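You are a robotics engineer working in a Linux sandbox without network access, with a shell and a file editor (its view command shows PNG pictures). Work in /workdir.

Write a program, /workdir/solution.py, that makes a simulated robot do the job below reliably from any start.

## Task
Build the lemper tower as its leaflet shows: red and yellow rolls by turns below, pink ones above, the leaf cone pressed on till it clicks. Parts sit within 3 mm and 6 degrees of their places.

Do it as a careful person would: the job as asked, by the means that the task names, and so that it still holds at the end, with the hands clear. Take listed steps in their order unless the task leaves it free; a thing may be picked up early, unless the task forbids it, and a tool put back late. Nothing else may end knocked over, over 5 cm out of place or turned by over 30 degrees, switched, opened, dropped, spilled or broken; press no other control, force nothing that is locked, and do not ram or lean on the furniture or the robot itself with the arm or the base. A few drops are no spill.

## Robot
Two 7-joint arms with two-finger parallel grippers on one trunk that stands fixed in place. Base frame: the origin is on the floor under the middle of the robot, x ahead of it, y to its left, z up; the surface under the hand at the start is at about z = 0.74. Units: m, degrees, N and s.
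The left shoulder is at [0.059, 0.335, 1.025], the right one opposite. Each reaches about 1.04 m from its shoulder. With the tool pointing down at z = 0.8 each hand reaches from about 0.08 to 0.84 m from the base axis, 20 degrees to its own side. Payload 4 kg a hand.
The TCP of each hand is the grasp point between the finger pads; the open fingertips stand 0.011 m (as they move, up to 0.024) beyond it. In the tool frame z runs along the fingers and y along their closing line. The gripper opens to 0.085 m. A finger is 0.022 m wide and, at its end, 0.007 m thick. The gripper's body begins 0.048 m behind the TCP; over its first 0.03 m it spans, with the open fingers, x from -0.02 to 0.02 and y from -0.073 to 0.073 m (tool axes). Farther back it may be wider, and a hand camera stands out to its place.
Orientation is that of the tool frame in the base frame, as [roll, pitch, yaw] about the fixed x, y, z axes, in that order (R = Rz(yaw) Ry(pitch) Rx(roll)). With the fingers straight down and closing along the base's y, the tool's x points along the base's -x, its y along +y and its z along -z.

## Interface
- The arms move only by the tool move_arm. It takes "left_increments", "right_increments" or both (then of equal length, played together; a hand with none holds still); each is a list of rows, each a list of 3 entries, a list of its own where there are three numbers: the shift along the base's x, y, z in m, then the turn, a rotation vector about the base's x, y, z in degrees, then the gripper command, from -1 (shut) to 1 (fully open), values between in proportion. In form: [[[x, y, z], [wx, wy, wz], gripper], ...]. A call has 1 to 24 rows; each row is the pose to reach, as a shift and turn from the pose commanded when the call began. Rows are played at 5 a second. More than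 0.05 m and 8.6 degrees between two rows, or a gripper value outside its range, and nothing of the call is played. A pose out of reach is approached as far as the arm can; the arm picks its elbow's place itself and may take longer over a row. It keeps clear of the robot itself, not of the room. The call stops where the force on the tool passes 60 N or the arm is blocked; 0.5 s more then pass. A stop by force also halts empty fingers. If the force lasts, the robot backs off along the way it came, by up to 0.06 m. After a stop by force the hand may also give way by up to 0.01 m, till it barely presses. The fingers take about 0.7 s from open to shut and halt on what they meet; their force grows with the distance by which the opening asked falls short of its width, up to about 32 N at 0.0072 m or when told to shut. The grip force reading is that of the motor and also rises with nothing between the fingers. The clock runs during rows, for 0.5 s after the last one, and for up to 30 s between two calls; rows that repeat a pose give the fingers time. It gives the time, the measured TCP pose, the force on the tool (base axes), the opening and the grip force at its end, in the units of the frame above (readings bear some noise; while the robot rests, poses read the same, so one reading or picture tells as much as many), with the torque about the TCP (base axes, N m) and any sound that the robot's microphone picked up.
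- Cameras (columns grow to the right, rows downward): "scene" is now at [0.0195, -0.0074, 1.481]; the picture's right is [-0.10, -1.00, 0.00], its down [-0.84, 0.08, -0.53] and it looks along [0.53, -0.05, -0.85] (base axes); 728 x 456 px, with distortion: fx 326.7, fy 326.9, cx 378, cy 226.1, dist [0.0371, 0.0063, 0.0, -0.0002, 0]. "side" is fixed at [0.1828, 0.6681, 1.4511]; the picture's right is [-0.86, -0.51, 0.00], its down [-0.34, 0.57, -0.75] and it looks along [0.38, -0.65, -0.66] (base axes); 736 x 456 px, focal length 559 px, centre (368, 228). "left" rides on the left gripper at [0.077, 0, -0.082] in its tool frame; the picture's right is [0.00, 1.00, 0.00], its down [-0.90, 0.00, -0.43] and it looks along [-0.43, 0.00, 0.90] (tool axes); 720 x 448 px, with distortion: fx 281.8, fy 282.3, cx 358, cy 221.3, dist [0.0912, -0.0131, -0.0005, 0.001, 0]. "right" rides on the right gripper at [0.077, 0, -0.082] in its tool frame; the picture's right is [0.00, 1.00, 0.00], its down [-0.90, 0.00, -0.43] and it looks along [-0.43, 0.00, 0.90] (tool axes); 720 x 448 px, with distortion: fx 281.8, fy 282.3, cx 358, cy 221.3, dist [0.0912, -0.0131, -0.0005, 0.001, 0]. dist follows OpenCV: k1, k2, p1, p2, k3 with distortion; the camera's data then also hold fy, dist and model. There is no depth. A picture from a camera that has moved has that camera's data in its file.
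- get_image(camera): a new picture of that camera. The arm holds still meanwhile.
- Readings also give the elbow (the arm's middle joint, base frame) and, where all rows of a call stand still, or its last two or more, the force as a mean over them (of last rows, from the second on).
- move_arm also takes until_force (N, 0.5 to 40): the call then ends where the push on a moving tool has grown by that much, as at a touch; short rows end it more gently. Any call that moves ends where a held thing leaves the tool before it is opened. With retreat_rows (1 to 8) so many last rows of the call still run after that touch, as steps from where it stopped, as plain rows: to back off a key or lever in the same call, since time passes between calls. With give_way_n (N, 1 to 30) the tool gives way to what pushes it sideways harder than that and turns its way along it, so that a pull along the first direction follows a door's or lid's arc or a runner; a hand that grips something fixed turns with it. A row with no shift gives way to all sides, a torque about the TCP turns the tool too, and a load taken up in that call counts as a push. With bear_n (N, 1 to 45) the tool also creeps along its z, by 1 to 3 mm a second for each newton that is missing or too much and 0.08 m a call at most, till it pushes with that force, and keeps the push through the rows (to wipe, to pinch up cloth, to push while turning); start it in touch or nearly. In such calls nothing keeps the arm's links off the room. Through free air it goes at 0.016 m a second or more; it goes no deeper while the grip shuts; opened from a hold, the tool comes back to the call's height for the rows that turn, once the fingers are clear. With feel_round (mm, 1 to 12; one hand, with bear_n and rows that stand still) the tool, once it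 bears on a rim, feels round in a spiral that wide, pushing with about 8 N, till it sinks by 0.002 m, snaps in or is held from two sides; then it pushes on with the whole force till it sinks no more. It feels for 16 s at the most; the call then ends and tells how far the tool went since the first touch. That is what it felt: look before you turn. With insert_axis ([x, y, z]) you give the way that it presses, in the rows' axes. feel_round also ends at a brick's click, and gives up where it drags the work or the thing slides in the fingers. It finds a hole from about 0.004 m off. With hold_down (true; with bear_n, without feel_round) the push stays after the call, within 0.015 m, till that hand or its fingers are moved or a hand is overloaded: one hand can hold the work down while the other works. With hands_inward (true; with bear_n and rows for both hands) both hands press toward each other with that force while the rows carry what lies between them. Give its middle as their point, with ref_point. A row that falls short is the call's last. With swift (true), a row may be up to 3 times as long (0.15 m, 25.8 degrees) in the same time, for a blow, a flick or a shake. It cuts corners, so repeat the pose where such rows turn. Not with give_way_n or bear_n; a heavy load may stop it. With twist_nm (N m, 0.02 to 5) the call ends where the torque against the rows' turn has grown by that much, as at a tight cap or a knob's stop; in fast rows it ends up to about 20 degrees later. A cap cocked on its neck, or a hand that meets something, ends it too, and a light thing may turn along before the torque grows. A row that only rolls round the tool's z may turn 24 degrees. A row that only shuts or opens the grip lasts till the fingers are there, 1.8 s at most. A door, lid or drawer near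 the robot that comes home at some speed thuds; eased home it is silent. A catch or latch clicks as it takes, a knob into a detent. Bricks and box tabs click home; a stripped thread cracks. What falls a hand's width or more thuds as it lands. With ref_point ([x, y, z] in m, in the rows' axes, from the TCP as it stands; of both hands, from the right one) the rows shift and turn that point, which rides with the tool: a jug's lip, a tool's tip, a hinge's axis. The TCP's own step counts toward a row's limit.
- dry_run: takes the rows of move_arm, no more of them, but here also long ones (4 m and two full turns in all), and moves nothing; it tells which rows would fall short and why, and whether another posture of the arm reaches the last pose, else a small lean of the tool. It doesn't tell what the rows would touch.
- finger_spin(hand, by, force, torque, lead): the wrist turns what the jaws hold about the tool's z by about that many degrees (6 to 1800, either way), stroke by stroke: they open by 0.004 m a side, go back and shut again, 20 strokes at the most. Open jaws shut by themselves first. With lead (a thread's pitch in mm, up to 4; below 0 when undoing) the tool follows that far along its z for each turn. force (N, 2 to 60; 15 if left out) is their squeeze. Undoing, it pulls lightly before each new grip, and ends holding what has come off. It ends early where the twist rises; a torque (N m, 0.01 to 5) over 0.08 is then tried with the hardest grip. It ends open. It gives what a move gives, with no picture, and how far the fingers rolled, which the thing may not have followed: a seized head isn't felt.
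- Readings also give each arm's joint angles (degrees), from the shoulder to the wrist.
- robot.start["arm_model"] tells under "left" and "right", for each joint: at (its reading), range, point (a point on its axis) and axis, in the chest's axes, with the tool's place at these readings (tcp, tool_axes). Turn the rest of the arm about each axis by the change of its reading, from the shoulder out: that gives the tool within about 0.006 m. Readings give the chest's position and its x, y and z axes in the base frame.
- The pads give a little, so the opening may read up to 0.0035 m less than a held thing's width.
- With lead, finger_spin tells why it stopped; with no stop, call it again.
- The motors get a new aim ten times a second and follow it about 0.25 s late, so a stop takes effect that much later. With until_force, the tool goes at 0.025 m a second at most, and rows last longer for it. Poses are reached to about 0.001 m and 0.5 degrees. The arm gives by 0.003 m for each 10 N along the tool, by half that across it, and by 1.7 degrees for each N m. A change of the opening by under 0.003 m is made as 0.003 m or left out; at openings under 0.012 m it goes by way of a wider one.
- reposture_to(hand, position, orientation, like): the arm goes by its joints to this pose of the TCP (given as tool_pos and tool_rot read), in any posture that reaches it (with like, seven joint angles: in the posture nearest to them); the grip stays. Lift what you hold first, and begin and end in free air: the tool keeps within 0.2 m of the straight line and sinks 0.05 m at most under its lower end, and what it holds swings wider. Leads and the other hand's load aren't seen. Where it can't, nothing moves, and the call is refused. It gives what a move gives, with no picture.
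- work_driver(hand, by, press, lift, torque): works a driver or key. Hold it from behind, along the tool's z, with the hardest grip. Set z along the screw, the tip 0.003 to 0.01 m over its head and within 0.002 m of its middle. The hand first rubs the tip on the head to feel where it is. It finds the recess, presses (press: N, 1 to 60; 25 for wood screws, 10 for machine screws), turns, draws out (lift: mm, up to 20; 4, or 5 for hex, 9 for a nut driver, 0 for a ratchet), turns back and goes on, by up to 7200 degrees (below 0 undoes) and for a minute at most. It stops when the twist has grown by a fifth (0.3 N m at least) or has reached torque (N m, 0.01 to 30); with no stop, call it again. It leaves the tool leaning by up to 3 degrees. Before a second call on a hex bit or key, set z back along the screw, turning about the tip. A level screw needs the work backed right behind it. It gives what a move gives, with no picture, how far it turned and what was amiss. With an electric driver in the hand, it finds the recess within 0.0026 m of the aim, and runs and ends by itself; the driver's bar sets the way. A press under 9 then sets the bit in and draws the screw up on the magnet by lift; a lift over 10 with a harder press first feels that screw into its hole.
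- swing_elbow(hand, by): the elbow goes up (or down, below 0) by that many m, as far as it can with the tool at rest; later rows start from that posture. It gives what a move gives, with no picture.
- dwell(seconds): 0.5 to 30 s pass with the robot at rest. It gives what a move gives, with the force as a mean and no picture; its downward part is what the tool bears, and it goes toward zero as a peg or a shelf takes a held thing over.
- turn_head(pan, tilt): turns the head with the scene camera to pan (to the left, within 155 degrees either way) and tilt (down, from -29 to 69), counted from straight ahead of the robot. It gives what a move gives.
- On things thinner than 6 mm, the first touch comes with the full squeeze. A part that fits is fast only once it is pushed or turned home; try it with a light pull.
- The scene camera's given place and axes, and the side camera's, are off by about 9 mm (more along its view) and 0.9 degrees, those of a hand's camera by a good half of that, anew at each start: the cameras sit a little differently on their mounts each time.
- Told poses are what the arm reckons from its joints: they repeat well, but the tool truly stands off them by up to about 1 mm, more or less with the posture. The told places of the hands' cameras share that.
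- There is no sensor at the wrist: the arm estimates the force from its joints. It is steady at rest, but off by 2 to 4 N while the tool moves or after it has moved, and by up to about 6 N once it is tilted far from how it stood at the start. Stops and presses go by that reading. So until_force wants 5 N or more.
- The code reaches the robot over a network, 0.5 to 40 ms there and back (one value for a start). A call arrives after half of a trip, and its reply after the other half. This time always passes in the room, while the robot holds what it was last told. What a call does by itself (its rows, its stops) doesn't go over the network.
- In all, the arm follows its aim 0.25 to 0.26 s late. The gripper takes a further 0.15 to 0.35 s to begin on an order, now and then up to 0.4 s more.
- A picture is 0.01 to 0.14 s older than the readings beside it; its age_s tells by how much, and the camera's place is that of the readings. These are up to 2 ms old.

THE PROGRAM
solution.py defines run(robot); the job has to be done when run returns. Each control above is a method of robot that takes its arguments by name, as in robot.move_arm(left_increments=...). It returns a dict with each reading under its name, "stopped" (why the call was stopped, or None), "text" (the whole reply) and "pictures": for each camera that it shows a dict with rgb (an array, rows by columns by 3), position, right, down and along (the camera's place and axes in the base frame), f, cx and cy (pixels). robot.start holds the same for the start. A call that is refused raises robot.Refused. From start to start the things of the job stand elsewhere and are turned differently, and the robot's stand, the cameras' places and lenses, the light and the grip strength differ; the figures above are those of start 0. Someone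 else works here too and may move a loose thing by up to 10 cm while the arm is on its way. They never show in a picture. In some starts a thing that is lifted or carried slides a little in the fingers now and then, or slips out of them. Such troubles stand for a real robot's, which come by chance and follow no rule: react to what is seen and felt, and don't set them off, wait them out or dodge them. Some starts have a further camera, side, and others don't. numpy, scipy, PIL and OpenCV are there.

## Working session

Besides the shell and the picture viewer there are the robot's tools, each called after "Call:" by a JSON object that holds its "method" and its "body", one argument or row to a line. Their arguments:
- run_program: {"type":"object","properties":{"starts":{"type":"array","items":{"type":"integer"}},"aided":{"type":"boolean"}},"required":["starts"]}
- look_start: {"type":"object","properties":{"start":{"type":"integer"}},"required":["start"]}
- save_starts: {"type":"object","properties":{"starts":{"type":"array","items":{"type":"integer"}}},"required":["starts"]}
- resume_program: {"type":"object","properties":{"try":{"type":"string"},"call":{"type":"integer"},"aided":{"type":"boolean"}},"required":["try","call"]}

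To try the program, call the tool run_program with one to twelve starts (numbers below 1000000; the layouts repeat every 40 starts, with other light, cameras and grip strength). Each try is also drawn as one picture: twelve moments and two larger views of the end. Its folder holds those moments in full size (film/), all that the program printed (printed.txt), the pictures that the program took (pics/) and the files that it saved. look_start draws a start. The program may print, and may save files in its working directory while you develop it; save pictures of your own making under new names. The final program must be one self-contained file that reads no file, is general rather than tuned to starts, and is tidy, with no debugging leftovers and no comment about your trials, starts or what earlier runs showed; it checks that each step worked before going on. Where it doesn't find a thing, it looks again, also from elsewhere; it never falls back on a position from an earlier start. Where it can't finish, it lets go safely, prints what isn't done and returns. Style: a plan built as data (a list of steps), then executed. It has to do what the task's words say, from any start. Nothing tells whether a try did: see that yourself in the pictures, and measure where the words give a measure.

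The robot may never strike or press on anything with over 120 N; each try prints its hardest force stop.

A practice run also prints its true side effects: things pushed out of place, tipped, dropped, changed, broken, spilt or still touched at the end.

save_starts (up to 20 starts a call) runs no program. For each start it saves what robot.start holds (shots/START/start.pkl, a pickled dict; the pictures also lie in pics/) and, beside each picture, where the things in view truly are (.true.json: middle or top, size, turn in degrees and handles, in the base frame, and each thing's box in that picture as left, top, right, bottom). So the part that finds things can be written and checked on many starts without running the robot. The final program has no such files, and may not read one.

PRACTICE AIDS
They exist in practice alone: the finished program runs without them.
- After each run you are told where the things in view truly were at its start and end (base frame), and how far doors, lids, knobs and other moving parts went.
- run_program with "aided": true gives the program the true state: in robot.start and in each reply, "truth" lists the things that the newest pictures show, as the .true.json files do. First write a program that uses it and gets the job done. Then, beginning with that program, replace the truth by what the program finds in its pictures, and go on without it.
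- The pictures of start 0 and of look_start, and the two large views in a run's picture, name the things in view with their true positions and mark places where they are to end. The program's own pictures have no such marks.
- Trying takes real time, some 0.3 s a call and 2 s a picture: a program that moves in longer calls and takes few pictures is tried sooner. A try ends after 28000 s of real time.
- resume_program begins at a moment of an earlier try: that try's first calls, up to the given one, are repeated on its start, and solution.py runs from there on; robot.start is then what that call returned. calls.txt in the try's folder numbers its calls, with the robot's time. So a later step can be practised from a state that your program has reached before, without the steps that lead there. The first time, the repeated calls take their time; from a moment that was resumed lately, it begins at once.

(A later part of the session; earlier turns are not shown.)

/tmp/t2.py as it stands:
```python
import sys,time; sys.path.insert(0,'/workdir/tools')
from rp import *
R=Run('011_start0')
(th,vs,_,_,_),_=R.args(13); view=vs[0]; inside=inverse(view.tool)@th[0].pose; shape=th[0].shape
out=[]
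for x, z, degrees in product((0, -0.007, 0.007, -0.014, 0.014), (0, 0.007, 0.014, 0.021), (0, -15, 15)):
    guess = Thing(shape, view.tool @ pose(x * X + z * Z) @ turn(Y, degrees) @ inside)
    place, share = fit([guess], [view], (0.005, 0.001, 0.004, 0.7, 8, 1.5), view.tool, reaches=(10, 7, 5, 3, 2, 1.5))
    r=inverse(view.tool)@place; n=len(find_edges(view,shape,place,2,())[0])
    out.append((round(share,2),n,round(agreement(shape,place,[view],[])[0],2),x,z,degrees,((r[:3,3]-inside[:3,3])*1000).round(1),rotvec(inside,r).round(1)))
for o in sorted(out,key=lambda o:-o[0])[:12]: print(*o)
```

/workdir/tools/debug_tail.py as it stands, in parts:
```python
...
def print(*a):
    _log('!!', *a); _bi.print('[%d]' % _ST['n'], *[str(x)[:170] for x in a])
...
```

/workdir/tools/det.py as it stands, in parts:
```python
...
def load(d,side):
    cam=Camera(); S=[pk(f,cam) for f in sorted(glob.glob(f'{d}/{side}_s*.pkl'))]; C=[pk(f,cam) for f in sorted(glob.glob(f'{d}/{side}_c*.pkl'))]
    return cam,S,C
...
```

```bash
cd /workdir && cat src/30_shapes.py src/40_fit.py tools/debug_tail.py
```

```text
# ------------------------------------------------------------------------------------ shapes

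ANY = -1
Edges = namedtuple("Edges", "points along outward inner outer")
Skin = namedtuple("Skin", "points normals colours")
Grip = namedtuple("Grip", "tool width opening cost")


def edges(points, along, outward, inner, outer=ANY, keep=slice(None)):
    """Samples of a visible edge, with the colours on its inner and its outer side."""
    count = len(points)
    return Edges(points[keep], *(np.broadcast_to(v, (count, 3))[keep] for v in (along, outward)),
                 *(np.broadcast_to(c, count)[keep] for c in (inner, outer)))


def joined(parts):
    return type(parts[0])(*(np.concatenate(column) for column in zip(*parts)))


def facing(eye, points, normals):
    return (unit(eye - points) * normals).sum(-1)


def bore_edges(eye, radius, z, side):
    """The dark mouth of a bore in an end face that looks along side * Z."""
    out = spokes(20)
    points = out * radius + z * Z
    return edges(points, np.cross(Z, out), out, DARK, keep=facing(eye, points, side * Z) > 0.4)


def lathe(profile, step):
    """Evenly spread points and normals on a solid of revolution; profile lists (radius, z)."""
    points, normals = [], []
    for (r0, z0), (r1, z1) in zip(profile, profile[1:]):
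        length = np.hypot(r1 - r0, z1 - z0)
        rings = max(1, round(length / step))
        for t in (np.arange(rings) + 0.5) / rings:
            radius = r0 + t * (r1 - r0)
            out = spokes(max(3, round(2 * np.pi * radius * length / rings / step ** 2)))
            points.append(out * radius + (z0 + t * (z1 - z0)) * Z)
            normals.append((out * (z1 - z0) - (r1 - r0) * Z) / length)
    return np.concatenate(points), np.concatenate(normals)


def grip_on(point, frame, lean, bite, width, cost=0.0, play=0.007):
    """The jaws close along the frame's y; their tips reach bite past the point, leaning from its z."""
    tool = pose(point) @ frame @ turn(Y, lean) @ DOWN @ pose((bite - finger_reach(width)) * Z)
    return Grip(tool, width, width + 2 * play, cost)


class Convex:
    """A convex part: corners span it, paint() colours it, marks() are the edges drawn on it.

    rests are the ways it may lie, twins the turns that leave it looking the same. It is sought
    where its cue colour shows on one of its levels. screens are boxes that stand for what it hides.
    """
    step, size, blob, scan, period, post = 0.004, 0.04, 0.008, (0.018, 0.003, 15), 180, (0, 0)
    soft, round, steady, sure = False, True, 2, 0.40

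    @property
    def solid(self):
        return self.skin.points

    def pressed(self, axis, opening):
        """The shape that it has between jaws that close along this axis."""
        return self

    def square(self, place):
        """The same pose, spun so that the shape's grips suit the way it lies."""
        if not 20 < tilt(place) < 160:
            return place
        return place @ turn(Z, wrap(heading(place[2, :3]), 180))

    def outline(self, eye):
        ahead = unit(self.corners.mean(0) - eye)
        across = np.linalg.svd(ahead[None])[2][1:]
        rays = self.corners - eye
        flat = rays @ across.T / (rays @ ahead)[:, None]
        loop = self.corners[cv2.convexHull(flat.astype(np.float32), returnPoints=False)[:, 0]]
        steps = np.roll(loop, -1, 0) - loop
        lengths = np.linalg.norm(steps - np.outer(steps @ ahead, ahead), axis=1)
        run = np.r_[0, np.cumsum(lengths)]
        at = np.arange(0.001, run[-1], 0.0025)
        k = np.searchsorted(run, at) - 1
        points = loop[k] + steps[k] * ((at - run[k]) / lengths[k])[:, None]
        outward = unit(np.cross(steps[k], points - eye))
        outward *= np.sign(((points - self.corners.mean(0)) * outward).sum(1))[:, None]
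        return edges(points, unit(steps[k]), outward, self.paint(points))

    def edges(self, eye):
        return joined([self.outline(eye), *self.marks(eye)])

    def visible(self, eye):
        """How much of its area each point of the skin shows to the eye."""
        return np.maximum(facing(eye, self.skin.points, self.skin.normals) - 0.15, 0)


class Roll(Convex):
    """A soft roll lies along its y; the diamond on its band looks along its z."""
    count, levels, taper = 3, (0.030,), 0.915
    soft, round, steady, sure = True, False, 4, 0.5
    core = np.array([0.038, 0.060, 0.034])

    def __init__(self, colour, squash=np.ones(3)):
        self.name, self.cue = f"{COLOURS[colour]} roll", colour
        self.half = np.array([0.0201, 0.0298, 0.0175]) * squash
        self.band, self.diamond = 0.017 * squash[1], np.array([0.0117, 0.0084]) * squash[:2]
        ring, _ = self.section(40)
        rings = ((self.band, 1), (self.half[1], self.taper))
        self.corners = np.concatenate([ring * scale + side * y * Y for y, scale in rings for side in (1, -1)])
        ring, normals = self.section(32)
        points = [ring * (1 if abs(y) < self.band else 0.95) + y * Y for y in np.arange(-0.028, 0.029, self.step)]
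        normals = [normals] * len(points)
        cap = np.array(list(product(np.arange(-0.014, 0.015, self.step), [0], np.arange(-0.012, 0.013, self.step))))
        for side in (1, -1):
            points.append(cap + side * self.half[1] * Y)
            normals.append(np.tile(side * Y, (len(cap), 1)))
        points = np.concatenate(points)
        self.skin = Skin(points, np.concatenate(normals), self.paint(points))
        self.screens = np.array([(-self.half * s, self.half * s) for s in ((1, 1, 0.7), (0.7, 1, 1))])
        normals = np.repeat([Z, X, -Z, -X], 5, 0)
        points = normals * self.half + np.outer(np.tile((-0.0115, -0.003, 0, 0.003, 0.0115), 4), Y)
        self.band_spots = points, normals, self.paint(points) == colour
        self.rests = [*(turn(Y, a) for a in (0, 90, 180, 270)), turn(X, 90)]
        self.twins = [np.eye(4), turn(Z, 180)]
        frames = ((turn(Z, 90), 0.0), (np.eye(4), 1.5), (turn(X, 90), 0.5))
        self.grips = [grip_on((0, 0, 0), frame, lean, bite, width, cost + extra, play)
                      for (frame, cost), width in zip(frames, self.core) for lean in range(0, 360, 15)
                      for bite, extra, play in ((0.007, 0, 0.007), (0.002, 1, 0.005))]

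    def square(self, place):
        return place

    def pressed(self, axis, opening):
        closing = np.abs(axis) > 0.8
        return Roll(self.cue, np.where(closing, np.minimum(opening / self.core, 1), 1))

    def section(self, count):
        """Evenly spaced points round the band, with their normals."""
        out = spokes(360)[:, [0, 2, 1]]
        out /= ((np.abs(out) ** 3).sum(1) ** (1 / 3))[:, None]
        run = np.cumsum(np.linalg.norm((np.roll(out, -1, 0) - out) * self.half, axis=1))
        out = out[np.searchsorted(run, (np.arange(count) + 0.5) / count * run[-1])]
        return out * self.half, unit(out * np.abs(out) / self.half)

    def paint(self, points):
        x, y, z = points.T
        diamond = (np.abs(x) / self.diamond[0] + np.abs(y) / self.diamond[1] < 1) & (z > 0)
        leaf = (np.abs(y) > self.band) | ((np.abs(x) < 0.005) & (z < 0))
        return np.where(leaf, GREEN, np.where(diamond, WHITE, self.cue))

    def marks(self, eye):
        ring, normals = self.section(48)
        for side in (1, -1):
            points = ring + side * self.band * Y
            yield edges(points, np.cross(Y, normals), side * Y, self.cue, GREEN, facing(eye, points, normals) > 0.3)
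        t = np.linspace(0.2, 0.8, 4)[:, None]
        for sx, sy in product((1, -1), repeat=2):
            a, b = sx * self.diamond[0] * X, sy * self.diamond[1] * Y
            points = a + t * (b - a)
            points[:, 2] = self.half[2] * (1 - np.abs(points[:, 0] / self.half[0]) ** 3) ** (1 / 3)
            yield edges(points, unit(b - a), unit(a + b), WHITE, self.cue, facing(eye, points, Z) > 0.35)


class Spacer(Convex):
    """A tube along its z, about its middle."""
    name, count, cue, levels, step = "spacer", 1, BAMBOO, (0.018, 0.057), 0.003
    radius, length, bore = 0.0126, 0.058, 0.00645

    def __init__(self):
        r, h = self.radius, self.length / 2
        self.corners = np.concatenate([spokes(36) * r + z * Z for z in (-h, h)])
        points, normals = lathe([(0, -h), (r, -h), (r, h), (0, h)], self.step)
        self.skin = Skin(points, normals, self.paint(points))
        self.screens = np.array([((-0.011, -0.011, -h), (0.011, 0.011, h))])
        self.rests = [np.eye(4), turn(Y, 90)]
        self.twins = [turn(Z, a) @ turn(Y, b) for a in range(0, 360, 30) for b in (0, 180)]
        self.grips = [grip_on(z * Z, np.eye(4), side * lean, bite, 2 * r, cost)
                      for side in (1, -1) for lean in (0, 30, 40, 50, 60, 75, 90)
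                      for z, bite, cost in ((0.014, 0.010, 0), (0.012, 0.003, 0.7), (0.0, 0.007, 0.3))]

    def paint(self, points):
        return np.where(np.hypot(points[:, 0], points[:, 1]) < self.bore, DARK, BAMBOO)

    def marks(self, eye):
        out = spokes(32)
        for side in (1, -1):
            z = side * self.length / 2
            points = out * self.radius + z * Z
            yield bore_edges(eye, self.bore, z, side)
            yield edges(points, np.cross(Z, out), out, BAMBOO,
                        keep=(facing(eye, points, side * Z) > 0.3) & (facing(eye, points, out) > 0.1))


class Cone(Convex):
    """The leaf cone stands on its gold collar, its tip along its z."""
    name, count, cue, levels, size, period = "cone", 1, GREEN, (0.024,), 0.08, 360
    radius, collar, leaf, length, bore = 0.0194, 0.0183, 0.0202, 0.075, 0.0063

    def __init__(self):
        profile = [(self.radius, 0), (self.leaf, self.collar), (0.0005, self.length)]
        self.corners = np.concatenate([spokes(48) * r + z * Z for r, z in profile])
        points, normals = lathe([(0, 0), *profile], self.step)
        self.skin = Skin(points, normals, self.paint(points))
        self.screens = np.array([((-r, -r, 0), (r, r, z)) for r, z in ((0.017, 0.027), (0.009, 0.05), (0.003, 0.07))])
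        self.rests = [np.eye(4), turn(Y, 108), turn(Y, 90)]
        self.twins = [turn(Z, a) for a in range(0, 360, 30)]
        self.grips = [grip_on(z * Z, np.eye(4), side * lean, bite, 2 * self.leaf, cost)
                      for side in (1, -1) for lean in (35, 45, 55, 65, 75, 90, 105, 120)
                      for z, bite, cost in ((0.013, 0.010, 0), (0.014, 0.004, 0.7))]

    def paint(self, points):
        gold = np.where(np.hypot(points[:, 0], points[:, 1]) < self.bore, DARK, YELLOW)
        return np.where(points[:, 2] < self.collar - 1e-5, gold, GREEN)

    def marks(self, eye):
        out = spokes(48)
        points = out * self.leaf + self.collar * Z
        yield edges(points, np.cross(Z, out), -Z, GREEN, YELLOW, facing(eye, points, out) > 0.3)
        yield bore_edges(eye, self.bore, 0, -1)


class Tray:
    """A round tray with fenced pockets about a post. Its first pocket lies along its x."""
    count, cue, levels, step, blob, scan = 1, BAMBOO, (0.013,), 0.004, 0.045, (0.036, 0.003, 3)
    soft, round, steady, sure = False, False, 1, 0.5
    wall, half_width, half_length = 0.0032, 0.02265, 0.03355

    def __init__(self):
        x0, x1, y = self.reach - self.half_length, self.reach + self.half_length, self.half_width
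        long, short = np.arange(x0 + 0.005, x1 - 0.005, self.step), np.arange(-0.016, 0.0161, self.step)
        walls = [(np.outer(long, X) + side * y * Y, Y) for side in (1, -1)]
        walls += [(np.outer(short, Y) + x * X, X) for x in (x0, x1)]
        r, top = self.post
        self.period, self.size = 360 / self.pockets, max(self.radius, top)
        self.twins = [turn(Z, k * self.period) for k in range(self.pockets)]
        self.lines = np.concatenate([apply(t, line) for t in self.twins for line, _ in walls])
        self.across = np.concatenate([np.tile(apply(t, a), (len(line), 1)) for t in self.twins for line, a in walls])
        disc = [np.array([a, b, 0]) * self.radius for a, b in ((0.92, 0.38), (0.7, 0.7), (0.38, 0.92))]
        self.screens = np.array([((-r, -r, 0), (r, r, top))] + [(-c, c + (self.floor - 0.002) * Z) for c in disc])
        self.corners = np.concatenate([spokes(48) * self.radius + z * Z for z in (0, self.rim)])
        self.rests = [np.eye(4)]
        beside = np.concatenate([self.lines + side * 0.009 * self.across for side in (1, -1)])
        beside = beside[np.abs(np.linalg.norm(beside, axis=1) - self.radius / 2 - 0.005) < self.radius / 2 - 0.015]
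        points = np.r_[self.lines + (self.floor + self.fence) / 2 * Z, beside[::2] + self.floor * Z]
        colours = np.where(np.arange(len(points)) < len(self.lines), GREEN, BAMBOO)
        self.skin = Skin(points, np.tile(Z, (len(points), 1)), colours)
        profile = [(self.radius, 0), (self.radius, self.rim), (self.radius - 0.006, self.rim),
                   (self.radius - 0.006, self.floor), (r, self.floor), (r, top), (0, top)]
        self.solid = np.r_[lathe(profile, 0.005)[0], self.lines + self.fence * Z]

    def pressed(self, axis, opening):
        return self

    def square(self, place):
        return place

    def visible(self, eye):
        return ~behind_boxes(eye, self.skin.points, self.screens[:1]) * 1.0

    def edges(self, eye):
        parts = []
        for side in (1, -1):
            outward = side * self.across
            points = self.lines + outward * self.wall / 2
            points[:, 2] = np.where(facing(eye, points, outward) > 0, self.floor, self.fence)
            rays = eye - points
            at_rim = points + rays * ((self.rim - points[:, 2]) / rays[:, 2])[:, None]
            clear = np.hypot(*(at_rim + 0.002 * outward)[:, :2].T) < self.radius - 0.006
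            parts.append(edges(points, np.cross(Z, outward), outward, GREEN,
                               keep=clear & ~behind_boxes(eye, points, self.screens[:1])))
        return joined(parts)

    def seat(self, k):
        """The pose of a roll in pocket k."""
        return turn(Z, k * self.period) @ pose((self.reach, 0, self.floor + Roll.core[2] / 2)) @ turn(Z, 90)


class Base(Tray):
    name, pockets, radius, rim, floor, fence = "base", 6, 0.1175, 0.021, 0.0128, 0.018
    reach, post = 0.0734, (0.006, 0.134)


class Tier(Tray):
    name, pockets, radius, rim, floor, fence = "upper tier", 3, 0.090, 0.016, 0.008, 0.0138
    reach, post = 0.0488, (0.0125, 0.048)

    def __init__(self):
        super().__init__()
        self.grips = [grip_on(0.034 * Z, turn(Z, yaw), lean, bite, 2 * self.post[0], cost)
                      for yaw in range(0, 120, 20) for lean, bite, cost in
                      ((0, 0.014, 0), (20, 0.012, 0.5), (-20, 0.012, 0.5), (35, 0.009, 1), (-35, 0.009, 1))]


# ----------------------------------------------------------------------------- fitting shapes

@dataclass(eq=False)
class Thing:
    """A part that has been found, and the tray that it sits on."""
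    shape: object
    pose: np.ndarray
    on: object = None

    @property
    def middle(self):
        return apply(self.pose, self.shape.corners.mean(0))


def find_edges(view, shape, place, reach, others):
    """Looks across each expected edge, up to reach pixels, for the edge in the picture.

    Returns the shape's points, the edges' normals in the picture, the pixels found, their weights.
    """
    found = shape.edges(apply(inverse(place), view.eye))
    found = Edges(*(column[view.sees(apply(place, found.points), others)] for column in found))
    if not len(found.points):
        return found.points, np.zeros((0, 2)), np.zeros((0, 2)), np.zeros(0)
    pixels, ahead, out = (view.project(apply(place, found.points + 1e-4 * v))
                          for v in (0, found.along, found.outward))
    normals = unit(ahead - pixels)[:, ::-1] * (1, -1)
    normals *= np.sign(((out - pixels) * normals).sum(1))[:, None]
    offsets = np.arange(-np.ceil(reach) - 3, np.ceil(reach) + 3.1, 0.5)
    line = (pixels[:, None] + offsets[:, None] * normals[:, None]).astype(np.float32)
    rgb = cv2.remap(view.rgb, line[..., 0], line[..., 1], cv2.INTER_CUBIC, borderMode=cv2.BORDER_REPLICATE)

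    def at(values, k):
        return values[:, 6 + k:values.shape[1] - 6 + k]

    def contrast(k):
        return np.linalg.norm(at(rgb, k + 1) - at(rgb, k - 1), axis=-1)

    inner = view.colour(line, found.inner[:, None])
    outer = np.where(found.outer[:, None] == ANY, 1 - inner, view.colour(line, found.outer[:, None]))
    likely = (np.maximum.reduce([at(inner, k) for k in (-2, -3, -5)])
              * np.maximum.reduce([at(outer, k) for k in (3, 5)]))
    likely = np.maximum(likely, 0.2 * (found.outer[:, None] == ANY))
    before, here, after = contrast(-1), contrast(0), contrast(1)
    offsets = offsets[6:-6]
    strength = likely * ramp(here, 2, 14) * ((here >= before) & (here > after))
    best = np.arange(len(pixels)), np.argmax(strength * here ** 0.3 * np.exp(-(offsets / reach) ** 2), 1)
    bend = np.minimum(before - 2 * here + after, -1e-6)[best]
    offset = offsets[best[1]] + np.clip(0.25 * (before - after)[best] / bend, -0.5, 0.5)
    return found.points, normals, pixels + offset[:, None] * normals, strength[best]


def edge_slopes(view, place, points, normals):
    """How the edges move in the picture as the thing, and as the camera, shifts and turns."""
    to_camera = inverse(view.pose)
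    world = apply(place, points)
    local = apply(to_camera, world)
    pixels = view.pixels(local)
    slope = np.stack([((view.pixels(local + 1e-5 * a) - pixels) * normals).sum(1) for a in (X, Y, Z)], 1) / 1e-5
    outer = slope @ to_camera[:3, :3]
    return pixels, np.c_[outer, np.cross(world - place[:3, 3], outer)], -np.c_[slope, np.cross(local, slope)]


def fit(things, views, give, frame=np.eye(4), others=(), reaches=(6, 4, 3, 2, 1.5, 1.5), camera=None):
    """Moves the things, as one body, till their edges lie on those in the views.

    give tells how far the first thing's pose may be off: three shifts and three turns along the
    frame's axes. With a camera, its mount is fitted too. Returns the first thing's new pose and
    the share of the edges that were found.
    """
    axes = np.kron(np.eye(2), frame[:3, :3])
    give = np.r_[give[:3], np.radians(give[3:]), 0.006, 0.006, 0.015, [0.012] * 3]
    free = slice(12 if camera else 6)
    guess = place = things[0].pose
    share = 0.0
    for reach in reaches:
        matches = []
        for view, thing in product(views, things):
            offset = inverse(guess) @ thing.pose
            points, *rest = find_edges(view, thing.shape, place @ offset, reach, [o for o in others if o is not thing])
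            matches.append((view, apply(offset, points), *rest))
        for _ in range(2):
            rows, gaps, weights = [], [], []
            for view, points, normals, targets, strength in matches:
                pixels, own, mount = edge_slopes(view, place, points, normals)
                rows.append(np.c_[own @ axes, mount][:, free])
                gaps.append(((targets - pixels) * normals).sum(1))
                weights.append(strength)
            rows, gaps, weights = (np.concatenate(v) for v in (rows, gaps, weights))
            if len(gaps) < 12:
                return guess, 0.0
            share = float(np.mean((weights > 0.15) * np.exp(-(gaps / 1.2) ** 2)))
            weights = weights / (1 + (gaps / (0.35 * reach)) ** 2) ** 2 / 2
            off = np.r_[place[:3, 3] - guess[:3, 3], np.radians(rotvec(guess, place))] @ axes
            if camera:
                off = np.r_[off, camera.mount[:3, 3], np.radians(rotvec(np.eye(4), camera.mount))]
            step = np.linalg.solve(rows.T @ (rows * weights[:, None]) + np.diag(give[free] ** -2.0),
                                   rows.T @ (weights * gaps) - off / give[free] ** 2)
            move = twist(axes @ step[:6])
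            place = pose(place[:3, 3] + move[:3, 3], move[:3, :3] @ place[:3, :3])
            if camera:
                camera.mount = camera.mount @ twist(step[6:])
    return place, share




import pickle as _pk, time as _time, traceback as _tb, builtins as _bi, re as _re
_LOG, _REC, _ST = [], [], {'n': 0, 'pic': 0, 't': 0}
def _log(*a):
    _LOG.append('[%d p%d] ' % (_ST['n'], _ST['pic']) + ' '.join(str(x) for x in a))
def print(*a):
    _log('!!', *a); _bi.print('[%d]' % _ST['n'], *[str(x)[:170] for x in a])
def _p(p): return '(%.4f %.4f %.4f t%.1f h%.1f)' % (*p[:3, 3], tilt(p), heading(p[:3, 0]))
def _d(a, b): return 'd%s r%s' % (((b[:3, 3] - a[:3, 3]) * 1000).round(1), rotvec(a, b).round(1))
_TRUE = {}
def _truth(things):
    things = things['things'] if isinstance(things, dict) else things
    for t in things:
        c = np.array(t['centre']); old = _TRUE.setdefault(t['name'], [])
        if 'roll' not in t['name'] and old: old[:] = old[-1:]
        if not any(np.abs(c - o[0]).max() < 0.0015 and (abs(wrap(t['yaw'] - o[1])) < 1.5 or t['name'] in ('leaf cone', 'bamboo spacer')) and abs(t['tilt'] - o[2]) < 3 for o in old):
            old.append((c, t['yaw'], t['tilt'])); _log('TRUE', t['name'], t['centre'], 'yaw', t['yaw'], 'tilt', t['tilt'])
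class _Rob:
    def __init__(self, r): self._r, self.start, self.Refused = r, r.start, r.Refused
    def __getattr__(self, name):
        def call(**kw):
            rep = getattr(self._r, name)(**kw); _ST['n'] += 1
            lite = dict(rep); lite['pictures'] = {k: {a: b for a, b in v.items() if a != 'rgb'} for k, v in rep.get('pictures', {}).items()}
            _REC.append((name, kw, lite))
            if name == 'get_image': _ST['pic'] += 1
            if rep.get('truth'): _truth(rep['truth'])
            if name == 'reposture_to': _log('reposture', kw['hand'])
            opts = {k: v for k, v in kw.items() if 'increments' not in k}
            if name == 'move_arm':
                side = 'left' if 'left_increments' in kw else 'right'; _ST['t'] = rep['t']
                extra = [l for l in rep['text'].split('\n') if not _re.match(r'(t:|left|right|chest|head)', l)]
                if opts or rep['stopped'] or extra:
                    _log(' move', opts, rep[side + '_tool_pos'], 'F', rep[side + '_force'], 'op', rep[side + '_opening'], rep[side + '_grip_force'], (rep['stopped'] or '')[:70], ' '.join(e for e in extra if not e.startswith('stopped'))[:250])
            return rep
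        return call
def _wrap(cls, name, show):
    f = getattr(cls, name) if cls else globals()[name]
    def g(*a, **k):
        pre = show(a, k, None, True); r = f(*a, **k); s = show(a, k, (r, pre), False)
        if s: _log(name, s)
        return r
    setattr(cls, name, g) if cls else globals().__setitem__(name, g)
_DEPTH = [0]
_search0, _fit0 = search, fit
def search(shape, views, others, wanted, floor):
    _DEPTH[0] += 1; r = _search0(shape, views, others, wanted, floor); _DEPTH[0] -= 1
    _log('search', shape.name, len(views), 'views ->', [_p(t.pose) for t in r]); return r
_FITS, _MOUNTS = [], {}
_look0 = Arm.look
def _look(self):
    v = _look0(self); v.index = _ST['pic'] - 1; _MOUNTS[self.side] = self.camera; _VIEWS.append((self.side, v.tool, v.opening)); return v
_VIEWS = []
Arm.look = _look
def _th(t): return (t.shape.name, getattr(t.shape, 'half', None), t.pose.copy())
def fit(things, views, give, frame=np.eye(4), others=(), *a, **k):
    r = _fit0(things, views, give, frame, others, *a, **k)
    if not _DEPTH[0]:
        _FITS.append(dict(things=[_th(t) for t in things], views=[v.index for v in views], give=give, frame=frame, others=[_th(t) for t in others if t not in things], reaches=k.get('reaches'), result=r))
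        _log('  fit#%d' % (len(_FITS) - 1), things[0].shape.name, len(things), 'v%d' % len(views), _d(things[0].pose, r[0]), 'share %.2f' % r[1], 'mount %s' % (k['camera'].mount[:3, 3] * 1000).round(1) if k.get('camera') else '')
    return r
_wrap(None, 'identify', lambda a, k, r, pre: None if pre else '%s %s %.2f' % (a[0].name, _p(r[0][0]), r[0][1]))
_inh0 = in_hand
def in_hand(shape, inside, view):
    s = shape.pressed(inside[1, :3], view.opening)
    fit([Thing(s, view.tool @ inside)], [view], (0.005, 0.001, 0.004, 0.7, 8, 1.5), view.tool, reaches=(10, 7, 5, 3, 2, 1.5))
    _DEPTH[0] += 1; r = _inh0(shape, inside, view); _DEPTH[0] -= 1
    if r is None: _log('in_hand NONE')
    elif distance(r, inside) > 0.003 or swing(r, inside) > 4:
        p = fit([Thing(s, view.tool @ r)], [view], (0.005, 0.001, 0.004, 0.7, 8, 1.5), view.tool, reaches=(2, 1.5))
        _log('in_hand SLID', shape.name, _d(inside, r), 'share %.2f' % p[1])
    return r
_rec0 = recognise
def recognise(shape, guess, views, others, give=LOOSE):
    if _DEPTH[0]: return _rec0(shape, guess, views, others, give)
    first = refine(shape, guess, views, others, give); _DEPTH[0] += 1
    r = _rec0(shape, guess, views, others, give); _DEPTH[0] -= 1
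    _log('recognise', shape.name, _p(r[0]), 'merit %.2f' % r[1], 'FLIPPED' if swing(r[0], first[0]) > 45 and shape.soft else '', 'band %.2f' % band_match(shape, r[0], views, others) if shape.soft else ''); return r
_wrap(Workplace, 'forget', lambda a, k, r, pre: None if pre else a[1].shape.name + _p(a[1].pose))
_wrap(Arm, 'set_grip', lambda a, k, r, pre: None if pre else 'op %.4f squeeze %.1f' % (a[0].opening, a[0].squeeze))
_wrap(Builder, 'inspect', lambda a, k, r, pre: None if pre else 'done')
_wrap(Builder, 'check', lambda a, k, r, pre: None if pre or not a[2] else 'OK %s %s misfit %.2f' % (a[1].shape.name, _d(a[0].goal(a[2]), a[1].pose)[:-1].split(' r')[0], misfit(a[1].shape, a[1].pose, a[0].goal(a[2]))))
def _mv(m):
    f = lambda t: '(%.3f %.3f %.3f lean %.0f cam %.0f)' % (*t[:3, 3], 180 - tilt(t), heading(t[:3, 0]))
    return '%s cost %.1f w%.0f %s->%s %s' % (m.arm.side, m.cost, m.grip.width * 1000, f(m.pick.tool), f(m.put.tool), '' if m.final else 'STAGE tilt %.0f' % tilt(m.put.place))
_wrap(Builder, 'choose', lambda a, k, r, pre: None if pre else ('== ' + r[0][0].shape.name + ' ' + _mv(r[0][1]) if r[0] else 'none'))
_run0 = run
def run(robot):
    t0 = _time.time()
    try:
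        _run0(_Rob(robot))
    except BaseException:
        _log(_tb.format_exc()); _bi.print(_tb.format_exc()[-600:])
    finally:
        open('log.txt', 'w').write('\n'.join(_LOG) + '\n')
        _pk.dump(({k: v for k, v in robot.start.items() if k != 'pictures'}, _REC, _VIEWS, _FITS, {s: c.mount for s, c in _MOUNTS.items()}), open('rec.pkl', 'wb'))
        _bi.print('pics %d real %.0fs' % (_ST['pic'], _time.time() - t0))
```

```bash
cd /workdir && ls runs | tail -40 && cat tools/lg.sh && grep -n "bear_n" -A6 runs/014_start29/log.txt | cut -c1-260 | tail -30
```

```text
003_start0
004_start0
005_start0
006_start22
006_start25
006_start3
006_start4
007_start2
008_start2
009_start2
010_start0
010_start1
011_start0
011_start1
011_start11
011_start4
012_start0
012_start2
012_start22
012_start3
013_start0
013_start2
013_start22
013_start3
014_start22
014_start29
014_start3
014_start4
015_start2
016_start2
017_start2
017_start3
018_start3
019_start29
020_start29
#!/bin/bash
# lg.sh run from to : log lines whose call number lies in the range
awk -v a=$2 -v b=$3 '{n=substr($1,2)+0} n>=a && n<=b' /workdir/runs/$1/log.txt | grep -v identify | sed -e 's/stopped in row/row/; s/the force on the tool changed by as muc/FORCE/; s/   fit/ fit/; s/  */ /g' | cut -c1-${4:-190}
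339:[275 p87]  move {'bear_n': 10, 'insert_axis': [0, 0, -1]} [0.5722, -0.0348, 0.8836] F [0.1, 0.7, 10.2] op 0.0408 31.2  
340:[276 p87]  move {'bear_n': 14, 'insert_axis': [0, 0, -1]} [0.5721, -0.0346, 0.8836] F [-0.7, 0.7, 13.6] op 0.0408 31.2  
341:[277 p87]  move {'bear_n': 18, 'insert_axis': [0, 0, -1]} [0.572, -0.0348, 0.8822] F [-2.6, 1.0, 16.0] op 0.0408 32.3  heard: snap
342-[278 p87] set_grip op 0.0551 squeeze 0.0
343-[279 p87] check OK cone d[-0.1 -0.4 -4.2] misfit 1.05
344-[281 p87] reposture right
345-[286 p89]   fit#115 upper tier 4 v2 d[-1.6  0.2 -1. ] r[ 0.  -0.  -1.1] share 0.65 
346-[286 p89]   fit#116 pink roll 1 v2 d[-0.3 -0.6 -1. ] r[ 0.5  0.1 -0.2] share 0.77 
347-[286 p89]   fit#117 pink roll 1 v2 d[ 1.5 -0.4 -0.7] r[-0.   1.   0.2] share 0.82 
```

```bash
cd /workdir && cat tools/rp.py tools/held.py tools/t2.py | head -150; cat src/10_head.py | head -150
```

```text
import sys,glob; sys.path[:0]=['/workdir/tools']
from dev import *
SH={s.name:s for s in (Base(),Tier(),Roll(RED),Roll(YELLOW),Roll(PINK),Cone(),Spacer())}
def thing(t):
    s=SH[t[0]]
    if t[1] is not None and not np.allclose(t[1],s.half): s=Roll(s.cue,t[1]/s.half)
    return Thing(s,t[2])
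class Run:
    def __init__(s,d):
        s.d=d=f'/workdir/runs/{d}'; r=pickle.load(open(d+'/rec.pkl','rb')); s.start,s.rec=r[:2]
        s.files=[f for f in sorted(glob.glob(d+'/pics/*.png'),key=lambda f:int(f.split('/')[-1].split('_')[0])) if '/000_' not in f]
        s.pics=[list(x[2]['pictures'].values())[0] for x in s.rec if x[0]=='get_image']
        s.cams={'left':Camera(),'right':Camera()}; s._v={}
        if len(r)>2:
            s.meta,s.fits=r[2:4]
            for k,m in r[4].items(): s.cams[k].mount=m
        else:
            s.meta=[]; last=s.start
            for n,kw,rep in s.rec:
                if n=='get_image':
                    sd=kw['camera']; s.meta.append((sd,pose(last[sd+'_tool_pos'],Rotation.from_euler('xyz',last[sd+'_tool_rot'],True).as_matrix()),last[sd+'_opening']))
                else: last=rep
        s.warm=set()
    def view(s,k):
        if k not in s._v:
            side,tool,op=s.meta[k]
            if side not in s.warm:
                s.warm.add(side)
                for j in [j for j,m in enumerate(s.meta) if m[0]==side][:6]:
                    if j<k: s.view(j)
            s._v[k]=View(dict(s.pics[k],rgb=cv2.imread(s.files[k])[...,::-1]),s.cams[side],tool,op)
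        return s._v[k]
    def args(s,n):
        f=s.fits[n]; k={'reaches':f['reaches']} if f['reaches'] else {}
        return ([thing(t) for t in f['things']],[s.view(k) for k in f['views']],f['give'],f['frame'],[thing(t) for t in f['others']]),k
    def draw(s,n,box=380,place=None):
        (th,vs,_,_,ot),_=s.args(n); p=s.fits[n]['result'][0] if place is None else place
        return [draw(v,th[0].shape,p,others=ot,box=box) for v in vs]
if __name__=='__main__':
    R=Run(sys.argv[1]); ims=[]
    for a in sys.argv[2:]:
        ims+=[cv2.resize(bgr(R.view(int(a[1:])-1)),None,fx=.75,fy=.75,interpolation=cv2.INTER_AREA)] if a[0]=='p' else R.draw(int(a))
    mont(ims,'/workdir/view/a.png',3 if any(a[0]=='p' for a in sys.argv[2:]) else 4)
import sys; sys.path[:0]=['/workdir/tools']
from rp import *
def dataset(names):
    D=[]
    for name in names:
        R=Run(name); k=0; last=None
        for i,(n,kw,rep) in enumerate(R.rec):
            if n!='get_image': last=rep; continue
            side,tool,op=R.meta[k]; k+=1
            if not(.029<op<.036 or .048<op<.054) or last[side+'_grip_force']<1.5: continue
            T=rep.get('truth'); T=T['things'] if isinstance(T,dict) else T
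            ts=[t for t in T or [] if 'roll' in t['name'] and np.linalg.norm(np.array(t['centre'])-tool[:3,3])<.03]
            if ts and ts[0]['tilt']<=1:
                t=ts[0]; col={'red':RED,'yel':YELLOW,'pin':PINK}[t['name'][:3]]
                D.append((name,k,R.view(k-1),col,pose(t['centre'])@turn(Z,t['yaw']),op))
    return D
if __name__=='__main__':
    D=dataset(sys.argv[1:]); pickle.dump(D,open('/workdir/view/held.pkl','wb')); print(len(D))
import sys; sys.path[:0]=['/workdir/tools']
from rp import *
D=[d for d in pickle.load(open('/workdir/view/held.pkl','rb')) if d[5]<.04][::2]
def ev(sx,sy,sz,give=(0.005,0.001,0.004,0.7,8,1.5),verbose=False):
    E=[];S=[]
    for name,k,v,col,P,op in D:
        sh=Roll(col,np.array([op/.038*sx,sy,sz]))
        p,s=fit([Thing(sh,P)],[v],give,v.tool,reaches=(10,7,5,3,2,1.5))
        ax=np.c_[unit(v.tool[:3,0]*(1,1,0)),v.tool[:3,1],Z]
        E.append(np.r_[(p[:3,3]-P[:3,3])@ax*1000,rotvec(P,p)@ax]); S.append(s)
        if verbose: print(name,k,'lean %.0f'%(180-tilt(v.tool)),E[-1].round(1),round(s,2))
    E=np.array(E); print((sx,sy,sz),'share %.3f'%np.mean(S),'mean',E.mean(0)[[0,2,4]].round(2),'sd',E.std(0)[[0,2,4]].round(2))
if __name__=='__main__':
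    print(len(D))
    for a in ((1,1,1),(.97,1,1),(.94,1,1),(1,1.03,1),(1,1,1.05),(.97,1.03,1.03),(1,1.03,1.03),(1,1.06,1.06),(.97,1,1.06)): ev(*a)
"""Builds the lemper tower: red and yellow rolls by turns on the base, the spacer, the upper
tier, pink rolls over the yellow ones, and the leaf cone pressed on till it clicks.

The parts are found by fitting their known shapes to the hand cameras' pictures. Lengths are in
metres, angles in degrees, and poses are 4 x 4 matrices in the robot's base frame.
"""
from collections import namedtuple
from dataclasses import dataclass
from functools import cached_property, lru_cache
from itertools import product

import cv2
import numpy as np
from scipy import ndimage
from scipy.spatial.transform import Rotation

TABLE_Z = 0.740
BOARD_Z = 0.749
BOARD_SIZE = (0.245, 0.860)
WORK_AREA = ((0.10, 1.00), (-0.84, 0.84))

X, Y, Z = np.eye(3)
DOWN = np.diag([-1.0, 1, -1, 1])


class Trouble(Exception):
    """An attempt went wrong; the step may be tried again."""


# ---------------------------------------------------------------------------------- geometry

def unit(v):
    return v / np.maximum(np.linalg.norm(v, axis=-1, keepdims=True), 1e-12)


def pose(position=(0, 0, 0), rotation=np.eye(3)):
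    matrix = np.eye(4)
    matrix[:3, :3], matrix[:3, 3] = rotation, position
    return matrix


def turn(axis, degrees):
    return pose(rotation=cv2.Rodrigues(np.asarray(axis, float) * np.radians(degrees))[0])


def twist(step):
    """The pose for a shift and a rotation vector in radians."""
    return pose(step[:3], cv2.Rodrigues(np.array(step[3:], float))[0])


def inverse(p):
    return np.linalg.inv(p)


def apply(p, points):
    return np.asarray(points) @ p[:3, :3].T + p[:3, 3]


def shifted(p, shift):
    return pose(shift) @ p


def turned(p, axis, degrees, pivot=None):
    """The pose turned about an axis of the base frame through the pivot (its own origin)."""
    pivot = p[:3, 3] if pivot is None else np.asarray(pivot)
    return pose(pivot) @ turn(axis, degrees) @ pose(-pivot) @ p


def rotvec(start, end):
    """The turn from one pose to another, in base axes and degrees."""
    return Rotation.from_matrix(end[:3, :3] @ start[:3, :3].T).as_rotvec(degrees=True)


def distance(a, b):
    return float(np.linalg.norm(a[:3, 3] - b[:3, 3]))


def swing(a, b):
    return float(np.linalg.norm(rotvec(a, b)))


def angle(u, v):
    return float(np.degrees(np.arccos(np.clip(unit(u) @ unit(v), -1, 1))))


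def tilt(p):
    return angle(p[:3, 2], Z)


def heading(v):
    return float(np.degrees(np.arctan2(v[1], v[0])))


def wrap(degrees, period=360):
    return (degrees + period / 2) % period - period / 2


def ramp(value, low, high):
    return np.clip((value - low) / (high - low), 0, 1)


def spokes(count):
    a = (np.arange(count) + 0.5) * 2 * np.pi / count
    return np.c_[np.cos(a), np.sin(a), np.zeros(count)]


def box_points(low, high, step):
    """Points on the faces of a box."""
    axes = [np.linspace(a, b, max(2, int(np.ceil((b - a) / step)) + 1)) for a, b in zip(low, high)]
    grid = np.stack(np.meshgrid(*axes), -1).reshape(-1, 3)
    return grid[(np.isclose(grid, low) | np.isclose(grid, high)).any(1)]


def behind_boxes(eye, points, boxes):
    """Which points a box, given by two corners, hides from the eye."""
    boxes = np.asarray(boxes)
    rays = points - eye
    rays = np.where(np.abs(rays) < 1e-9, 1e-9, rays)
    t = (boxes[:, :, None, :] - eye) / rays
    near, far = t.min(1).max(-1), t.max(1).min(-1)
    return ((near < far) & (near < 1) & (far > 0)).any(0)


def finger_reach(opening):
    """How far the fingertips stand beyond the tool's point."""
    return np.interp(opening, [0, 0.025, 0.046, 0.065, 0.085], [0.024, 0.0235, 0.0215, 0.0175, 0.011])


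def gripper_boxes(opening):
    """The hand's outline as boxes in the tool frame; the first two are the finger pads."""
    half, tip = opening / 2, finger_reach(opening)
    finger = [((-0.011, half, tip - 0.0375), (0.011, half + 0.0075, tip)),
              ((-0.014, half + 0.002, tip - 0.045), (0.014, half + 0.016, tip - 0.031)),
              ((-0.019, half - 0.002, tip - 0.060), (0.019, half + 0.031, tip - 0.040)),
              ((-0.020, 0.0, -0.095), (0.020, 0.073, -0.048))]
    boxes = []
    for (x0, y0, z0), (x1, y1, z1) in finger:
        boxes += [((x0, y0, z0), (x1, y1, z1)), ((x0, -y1, z0), (x1, -y0, z1))]
    return np.array(boxes + [((-0.054, -0.018, -0.120), (-0.030, 0.018, -0.084)),
                             ((-0.038, -0.038, -0.150), (0.038, 0.038, -0.097)),
                             ((0.062, -0.015, -0.115), (0.099, 0.015, -0.083)),
                             ((0.0, -0.046, -0.175), (0.086, 0.046, -0.146)),
                             ((-0.046, -0.046, -0.360), (0.046, 0.046, -0.150))])
```

```bash
cd /workdir && python3 - <<'E'
import pickle,numpy as np
for run in ('014_start29','013_start0','013_start2'):
    r=pickle.load(open(f'runs/{run}/rec.pkl','rb'))[1]
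    idx=[i for i,(n,kw,rep) in enumerate(r) if 'snap' in str(rep.get('heard',''))]
    print(run,idx)
    for i in range(idx[0]-4,idx[0]+4):
        n,kw,rep=r[i]
        if n!='move_arm': print(i,n); continue
        s='left' if 'left_increments' in kw else 'right'
        rows=kw[s+'_increments']
        print(i,{k:v for k,v in kw.items() if 'incr' not in k},len(rows),np.round(rows[-1][0],4),rep[s+'_tool_pos'],rep[s+'_tool_rot'],rep[s+'_force'],rep[s+'_opening'],rep['stopped'])
E
```

```text
014_start29 [276]
272 {} 4 [-0.0007  0.0011  0.0013] [0.572, -0.0342, 0.9137] [-178.2, -63.7, -0.5] [0.3, 2.9, 1.4] 0.0408 None
273 {'until_force': 8} 7 [ 0.      0.     -0.0302] [0.5721, -0.0348, 0.8841] [-178.3, -63.7, -0.5] [1.3, 1.3, 4.6] 0.0408 None
274 {'bear_n': 10, 'insert_axis': [0, 0, -1]} 6 [0. 0. 0.] [0.5722, -0.0348, 0.8836] [-177.9, -63.9, -0.9] [0.1, 0.7, 10.2] 0.0408 None
275 {'bear_n': 14, 'insert_axis': [0, 0, -1]} 6 [0. 0. 0.] [0.5721, -0.0346, 0.8836] [-177.7, -64.0, -1.1] [-0.7, 0.7, 13.6] 0.0408 None
276 {'bear_n': 18, 'insert_axis': [0, 0, -1]} 6 [0. 0. 0.] [0.572, -0.0348, 0.8822] [-178.0, -64.3, -0.7] [-2.6, 1.0, 16.0] 0.0408 None
277 {} 3 [0. 0. 0.] [0.572, -0.0348, 0.8822] [-178.1, -64.3, -0.7] [1.4, 2.4, 4.6] 0.0551 None
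278 {} 6 [-0.0541 -0.0014  0.026 ] [0.5179, -0.0355, 0.9022] [-177.9, -63.5, -0.3] [-0.7, 3.2, -0.4] 0.0551 None
279 {} 7 [-0.0358 -0.0013  0.1178] [0.4826, -0.0374, 1.0199] [-177.8, -63.4, -0.5] [0.9, 2.3, 0.3] 0.0853 None
013_start0 [386]
382 {} 4 [-0.0001  0.0001 -0.019 ] [0.4774, -0.1044, 0.913] [-177.7, -67.1, 116.2] [-2.5, -1.2, -1.4] 0.0401 None
383 get_image
384 {} 4 [-0.0008  0.0033  0.0025] [0.4764, -0.1008, 0.9152] [-176.0, -68.1, 115.2] [-1.2, -1.3, -2.7] 0.0401 None
385 {'until_force': 8} 7 [ 0.      0.     -0.0301] [0.4767, -0.1006, 0.8863] [-176.5, -68.1, 115.6] [-0.4, -1.4, 2.5] 0.0401 None
386 {'bear_n': 10, 'insert_axis': [0, 0, -1]} 6 [0. 0. 0.] [0.4772, -0.1003, 0.8847] [-177.1, -68.2, 116.1] [0.6, -0.5, 10.2] 0.0401 None
387 {} 3 [0. 0. 0.] [0.4772, -0.1002, 0.8847] [-177.3, -68.1, 116.2] [-0.9, -1.7, -0.1] 0.0547 None
388 {} 6 [ 0.0272 -0.0486  0.0223] [0.5039, -0.1492, 0.9026] [-177.3, -68.1, 116.2] [-1.4, -2.3, -2.2] 0.0547 None
389 {} 15 [-0.0321  0.0567  0.1104] [0.4715, -0.0929, 1.0133] [180.0, -15.1, 120.3] [-1.3, 0.3, -1.5] 0.0851 None
013_start2 [288]
284 get_image
285 {} 4 [0.0002 0.0031 0.0019] [0.5172, -0.0728, 0.915] [179.0, -67.4, 122.6] [-1.3, -1.6, 2.2] 0.0395 None
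286 {'until_force': 8} 7 [ 0.      0.     -0.0302] [0.517, -0.0725, 0.8854] [179.0, -67.4, 122.7] [-0.8, -0.6, 3.0] 0.0395 None
287 {'bear_n': 10, 'insert_axis': [0, 0, -1]} 6 [0. 0. 0.] [0.5168, -0.0724, 0.8841] [178.6, -67.5, 123.0] [-1.9, -1.3, 10.0] 0.0395 None
288 {'bear_n': 14, 'insert_axis': [0, 0, -1]} 6 [0. 0. 0.] [0.5166, -0.0726, 0.8832] [178.7, -67.5, 123.1] [-2.5, -3.3, 14.7] 0.0395 None
289 {} 3 [0. 0. 0.] [0.5165, -0.0726, 0.8832] [178.8, -67.4, 123.0] [-0.5, -1.7, 3.6] 0.0549 None
290 {} 6 [ 0.0291 -0.0472  0.023 ] [0.5467, -0.1199, 0.9003] [178.7, -67.3, 123.1] [-0.4, 1.4, 0.0] 0.0549 None
291 {} 13 [-0.0335  0.0551  0.1117] [0.5128, -0.0644, 1.0128] [-179.8, -15.1, 120.4] [-0.3, 0.7, -0.8] 0.0853 None
```

```bash
cd /workdir && ls runs/014_start29 runs/013_start0 runs/013_start0/film | head -60; cat runs/013_start0/printed.txt; grep TRUE runs/014_start29/log.txt | tail -30
```

```text
runs/013_start0:
calls.txt
film
film.png
log.txt
pics
printed.txt
rec.pkl
solution.py

runs/013_start0/film:
00_0s.png
01_33s.png
02_63s.png
03_96s.png
04_145s.png
05_184s.png
06_248s.png
07_326s.png
08_413s.png
09_518s.png
10_647s.png
11_796s.png

runs/014_start29:
calls.txt
film
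film.png
log.txt
pics
printed.txt
rec.pkl
solution.py
[396] The tower is built.
pics 121 real 769s
[177 p58] TRUE bamboo spacer [0.581, -0.034, 0.923] yaw 175.0 tilt 1
[180 p59] TRUE bamboo spacer [0.583, -0.034, 0.79] yaw 175.0 tilt 0
[195 p63] TRUE upper tier [0.584, -0.275, 0.803] yaw -89.0 tilt 0
[197 p64] TRUE upper tier [0.583, -0.034, 0.931] yaw -89.0 tilt 0
[199 p65] TRUE upper tier [0.583, -0.034, 0.919] yaw -89.0 tilt 0
[202 p66] TRUE upper tier [0.583, -0.034, 0.843] yaw -89.0 tilt 0
[211 p68] TRUE pink party roll [0.58, 0.235, 0.796] yaw -93.0 tilt 0
[213 p69] TRUE pink party roll [0.559, 0.006, 0.931] yaw -149.0 tilt 1
[215 p70] TRUE pink party roll [0.559, 0.007, 0.875] yaw -149.0 tilt 1
[218 p71] TRUE pink party roll [0.558, 0.009, 0.845] yaw -150.0 tilt 1
[219 p71] TRUE pink party roll [0.558, 0.009, 0.843] yaw -150.0 tilt 1
[227 p73] TRUE pink party roll [0.664, 0.151, 0.797] yaw -87.0 tilt 0
[229 p74] TRUE pink party roll [0.611, 0.036, 0.913] yaw -148.0 tilt 1
[230 p74] TRUE pink party roll [0.557, -0.077, 0.931] yaw 151.0 tilt 1
[232 p75] TRUE pink party roll [0.558, -0.077, 0.875] yaw 151.0 tilt 1
[234 p76] TRUE pink party roll [0.559, -0.078, 0.877] yaw 151.0 tilt 0
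[235 p76] TRUE pink party roll [0.559, -0.078, 0.847] yaw 151.0 tilt 1
[236 p76] TRUE pink party roll [0.559, -0.078, 0.843] yaw 151.0 tilt 0
[245 p78] TRUE pink party roll [0.475, 0.316, 0.796] yaw -9.0 tilt 0
[247 p79] TRUE pink party roll [0.633, -0.035, 0.93] yaw -89.0 tilt 1
[249 p80] TRUE pink party roll [0.632, -0.036, 0.877] yaw -89.0 tilt 1
[251 p81] TRUE pink party roll [0.633, -0.034, 0.877] yaw -90.0 tilt 1
[252 p81] TRUE pink party roll [0.634, -0.034, 0.847] yaw -90.0 tilt 1
[253 p81] TRUE pink party roll [0.633, -0.034, 0.843] yaw -90.0 tilt 0
[266 p84] TRUE leaf cone [0.707, -0.465, 0.792] yaw -6.0 tilt 86
[268 p85] TRUE leaf cone [0.65, -0.226, 0.907] yaw -58.0 tilt 50
[269 p85] TRUE leaf cone [0.583, -0.034, 0.953] yaw -90.0 tilt 2
[271 p86] TRUE leaf cone [0.583, -0.035, 0.934] yaw -90.0 tilt 1
[273 p87] TRUE leaf cone [0.582, -0.033, 0.936] yaw -89.0 tilt 1
[274 p87] TRUE leaf cone [0.582, -0.034, 0.906] yaw -89.0 tilt 1
```

```bash
cd /workdir && cat tools/ed.py; grep -n "def rested" -A14 src/47_terrain.py; tools/lg.sh 014_start22 208 222 220
```

```text
def sub(f,a,b,n=1):
    f='/workdir/src/'+f if not f.startswith(('/','tools')) else f
    s=open(f).read(); assert a in s,(f,a); assert n==0 or s.count(a)==1,('many',f,a); open(f,'w').write(s.replace(a,b))
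def between(f,a,b,new):
    f='/workdir/src/'+f if not f.startswith(('/','tools')) else f
    s=open(f).read(); i=s.index(a); j=s.index(b,i+1) if b else len(s); open(f,'w').write(s[:i]+new+s[j:])
56:    def rested(self, shape, place):
57-        """The pose, lifted where it would sink into the table or the board."""
58-        corners = apply(place, shape.corners)
59-        support = ndimage.minimum_filter(self.support, 5)[cells_at(corners)]
60-        return shifted(place, max(0, (support - corners[:, 2]).max() - 0.0005) * Z)
61-
62-    def ground(self, views, points, things):
63-        """Through which points some view sees the table or the board, and which points any view sees."""
64-        table, wood = samples(views, points, [TABLE, WOOD], things)
65-        board = grown(self.board, CELL)
66-        for layer, view in zip(wood, views):
67-            rays = points - view.eye
68-            layer *= board[cells_at(view.eye + rays * ((BOARD_Z - view.eye[2]) / np.minimum(rays[:, 2:], -1e-3)))]
69-        return (table + wood > 0.7).any(0), np.isfinite(table).any(0)
70-
[208 p66] fit#79 yellow roll 1 v1 d[-0.2 0.4 0.2] r[ 0.1 -0. -0.1] share 0.63 
[208 p66] fit#80 base 6 v1 d[-0.3 -0. -1.6] r[ 0.1 -0. -0.1] share 0.71 
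[210 p66] TRUE yellow party roll [0.592, -0.16, 0.781] yaw -31.0 tilt 1
[210 p66] move {'until_force': 5} [0.593, -0.158, 0.7961] F [0.1, 0.1, 0.0] op 0.0337 2.8 
[211 p66] TRUE yellow party roll [0.592, -0.16, 0.778] yaw -31.0 tilt 0
[211 p66] set_grip op 0.0524 squeeze 0.0
[213 p67] fit#81 base 6 v1 d[-0.3 0.1 -1.6] r[ 0.1 -0. 0. ] share 0.71 
[213 p67] fit#82 yellow roll 1 v1 d[-1. -0.6 -1.2] r[-0.9 0.2 -0.1] share 0.84 
[213 p67] recognise yellow roll (0.5913 -0.1579 0.7765 t0.7 h-31.6) merit 0.81 band 1.00
[213 p67] check OK yellow roll d[-0.5 -0.6 0. ] misfit 0.28
[213 p67] choose == spacer right cost 4.6 w25 (0.508 -0.496 0.803 lean 29 cam 122)->(0.630 -0.101 0.815 lean 30 cam 89) 
[214 p67] !! Trouble: the left arm was stopped: it fell short of the pose.
[215 p67] choose == spacer right cost 4.6 w25 (0.508 -0.496 0.803 lean 29 cam 122)->(0.630 -0.101 0.815 lean 30 cam 89) 
[218 p67] TRUE drip pan [0.769, -0.785, 0.75] yaw -90.0 tilt 0
[218 p67] TRUE pulp bag [0.885, -0.635, 0.772] yaw -90.0 tilt 0
[219 p68] fit#83 spacer 1 v1 d[-0.1 -1. 0.4] r[ 0.5 0.7 -0.2] share 0.94 
[219 p68] recognise spacer (0.5043 -0.4918 0.7780 t0.2 h1.5) merit 0.88 
[221 p68] move {'until_force': 5} [0.5081, -0.4973, 0.8041] F [0.0, -1.6, 0.7] op 0.0392 0.0 
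```

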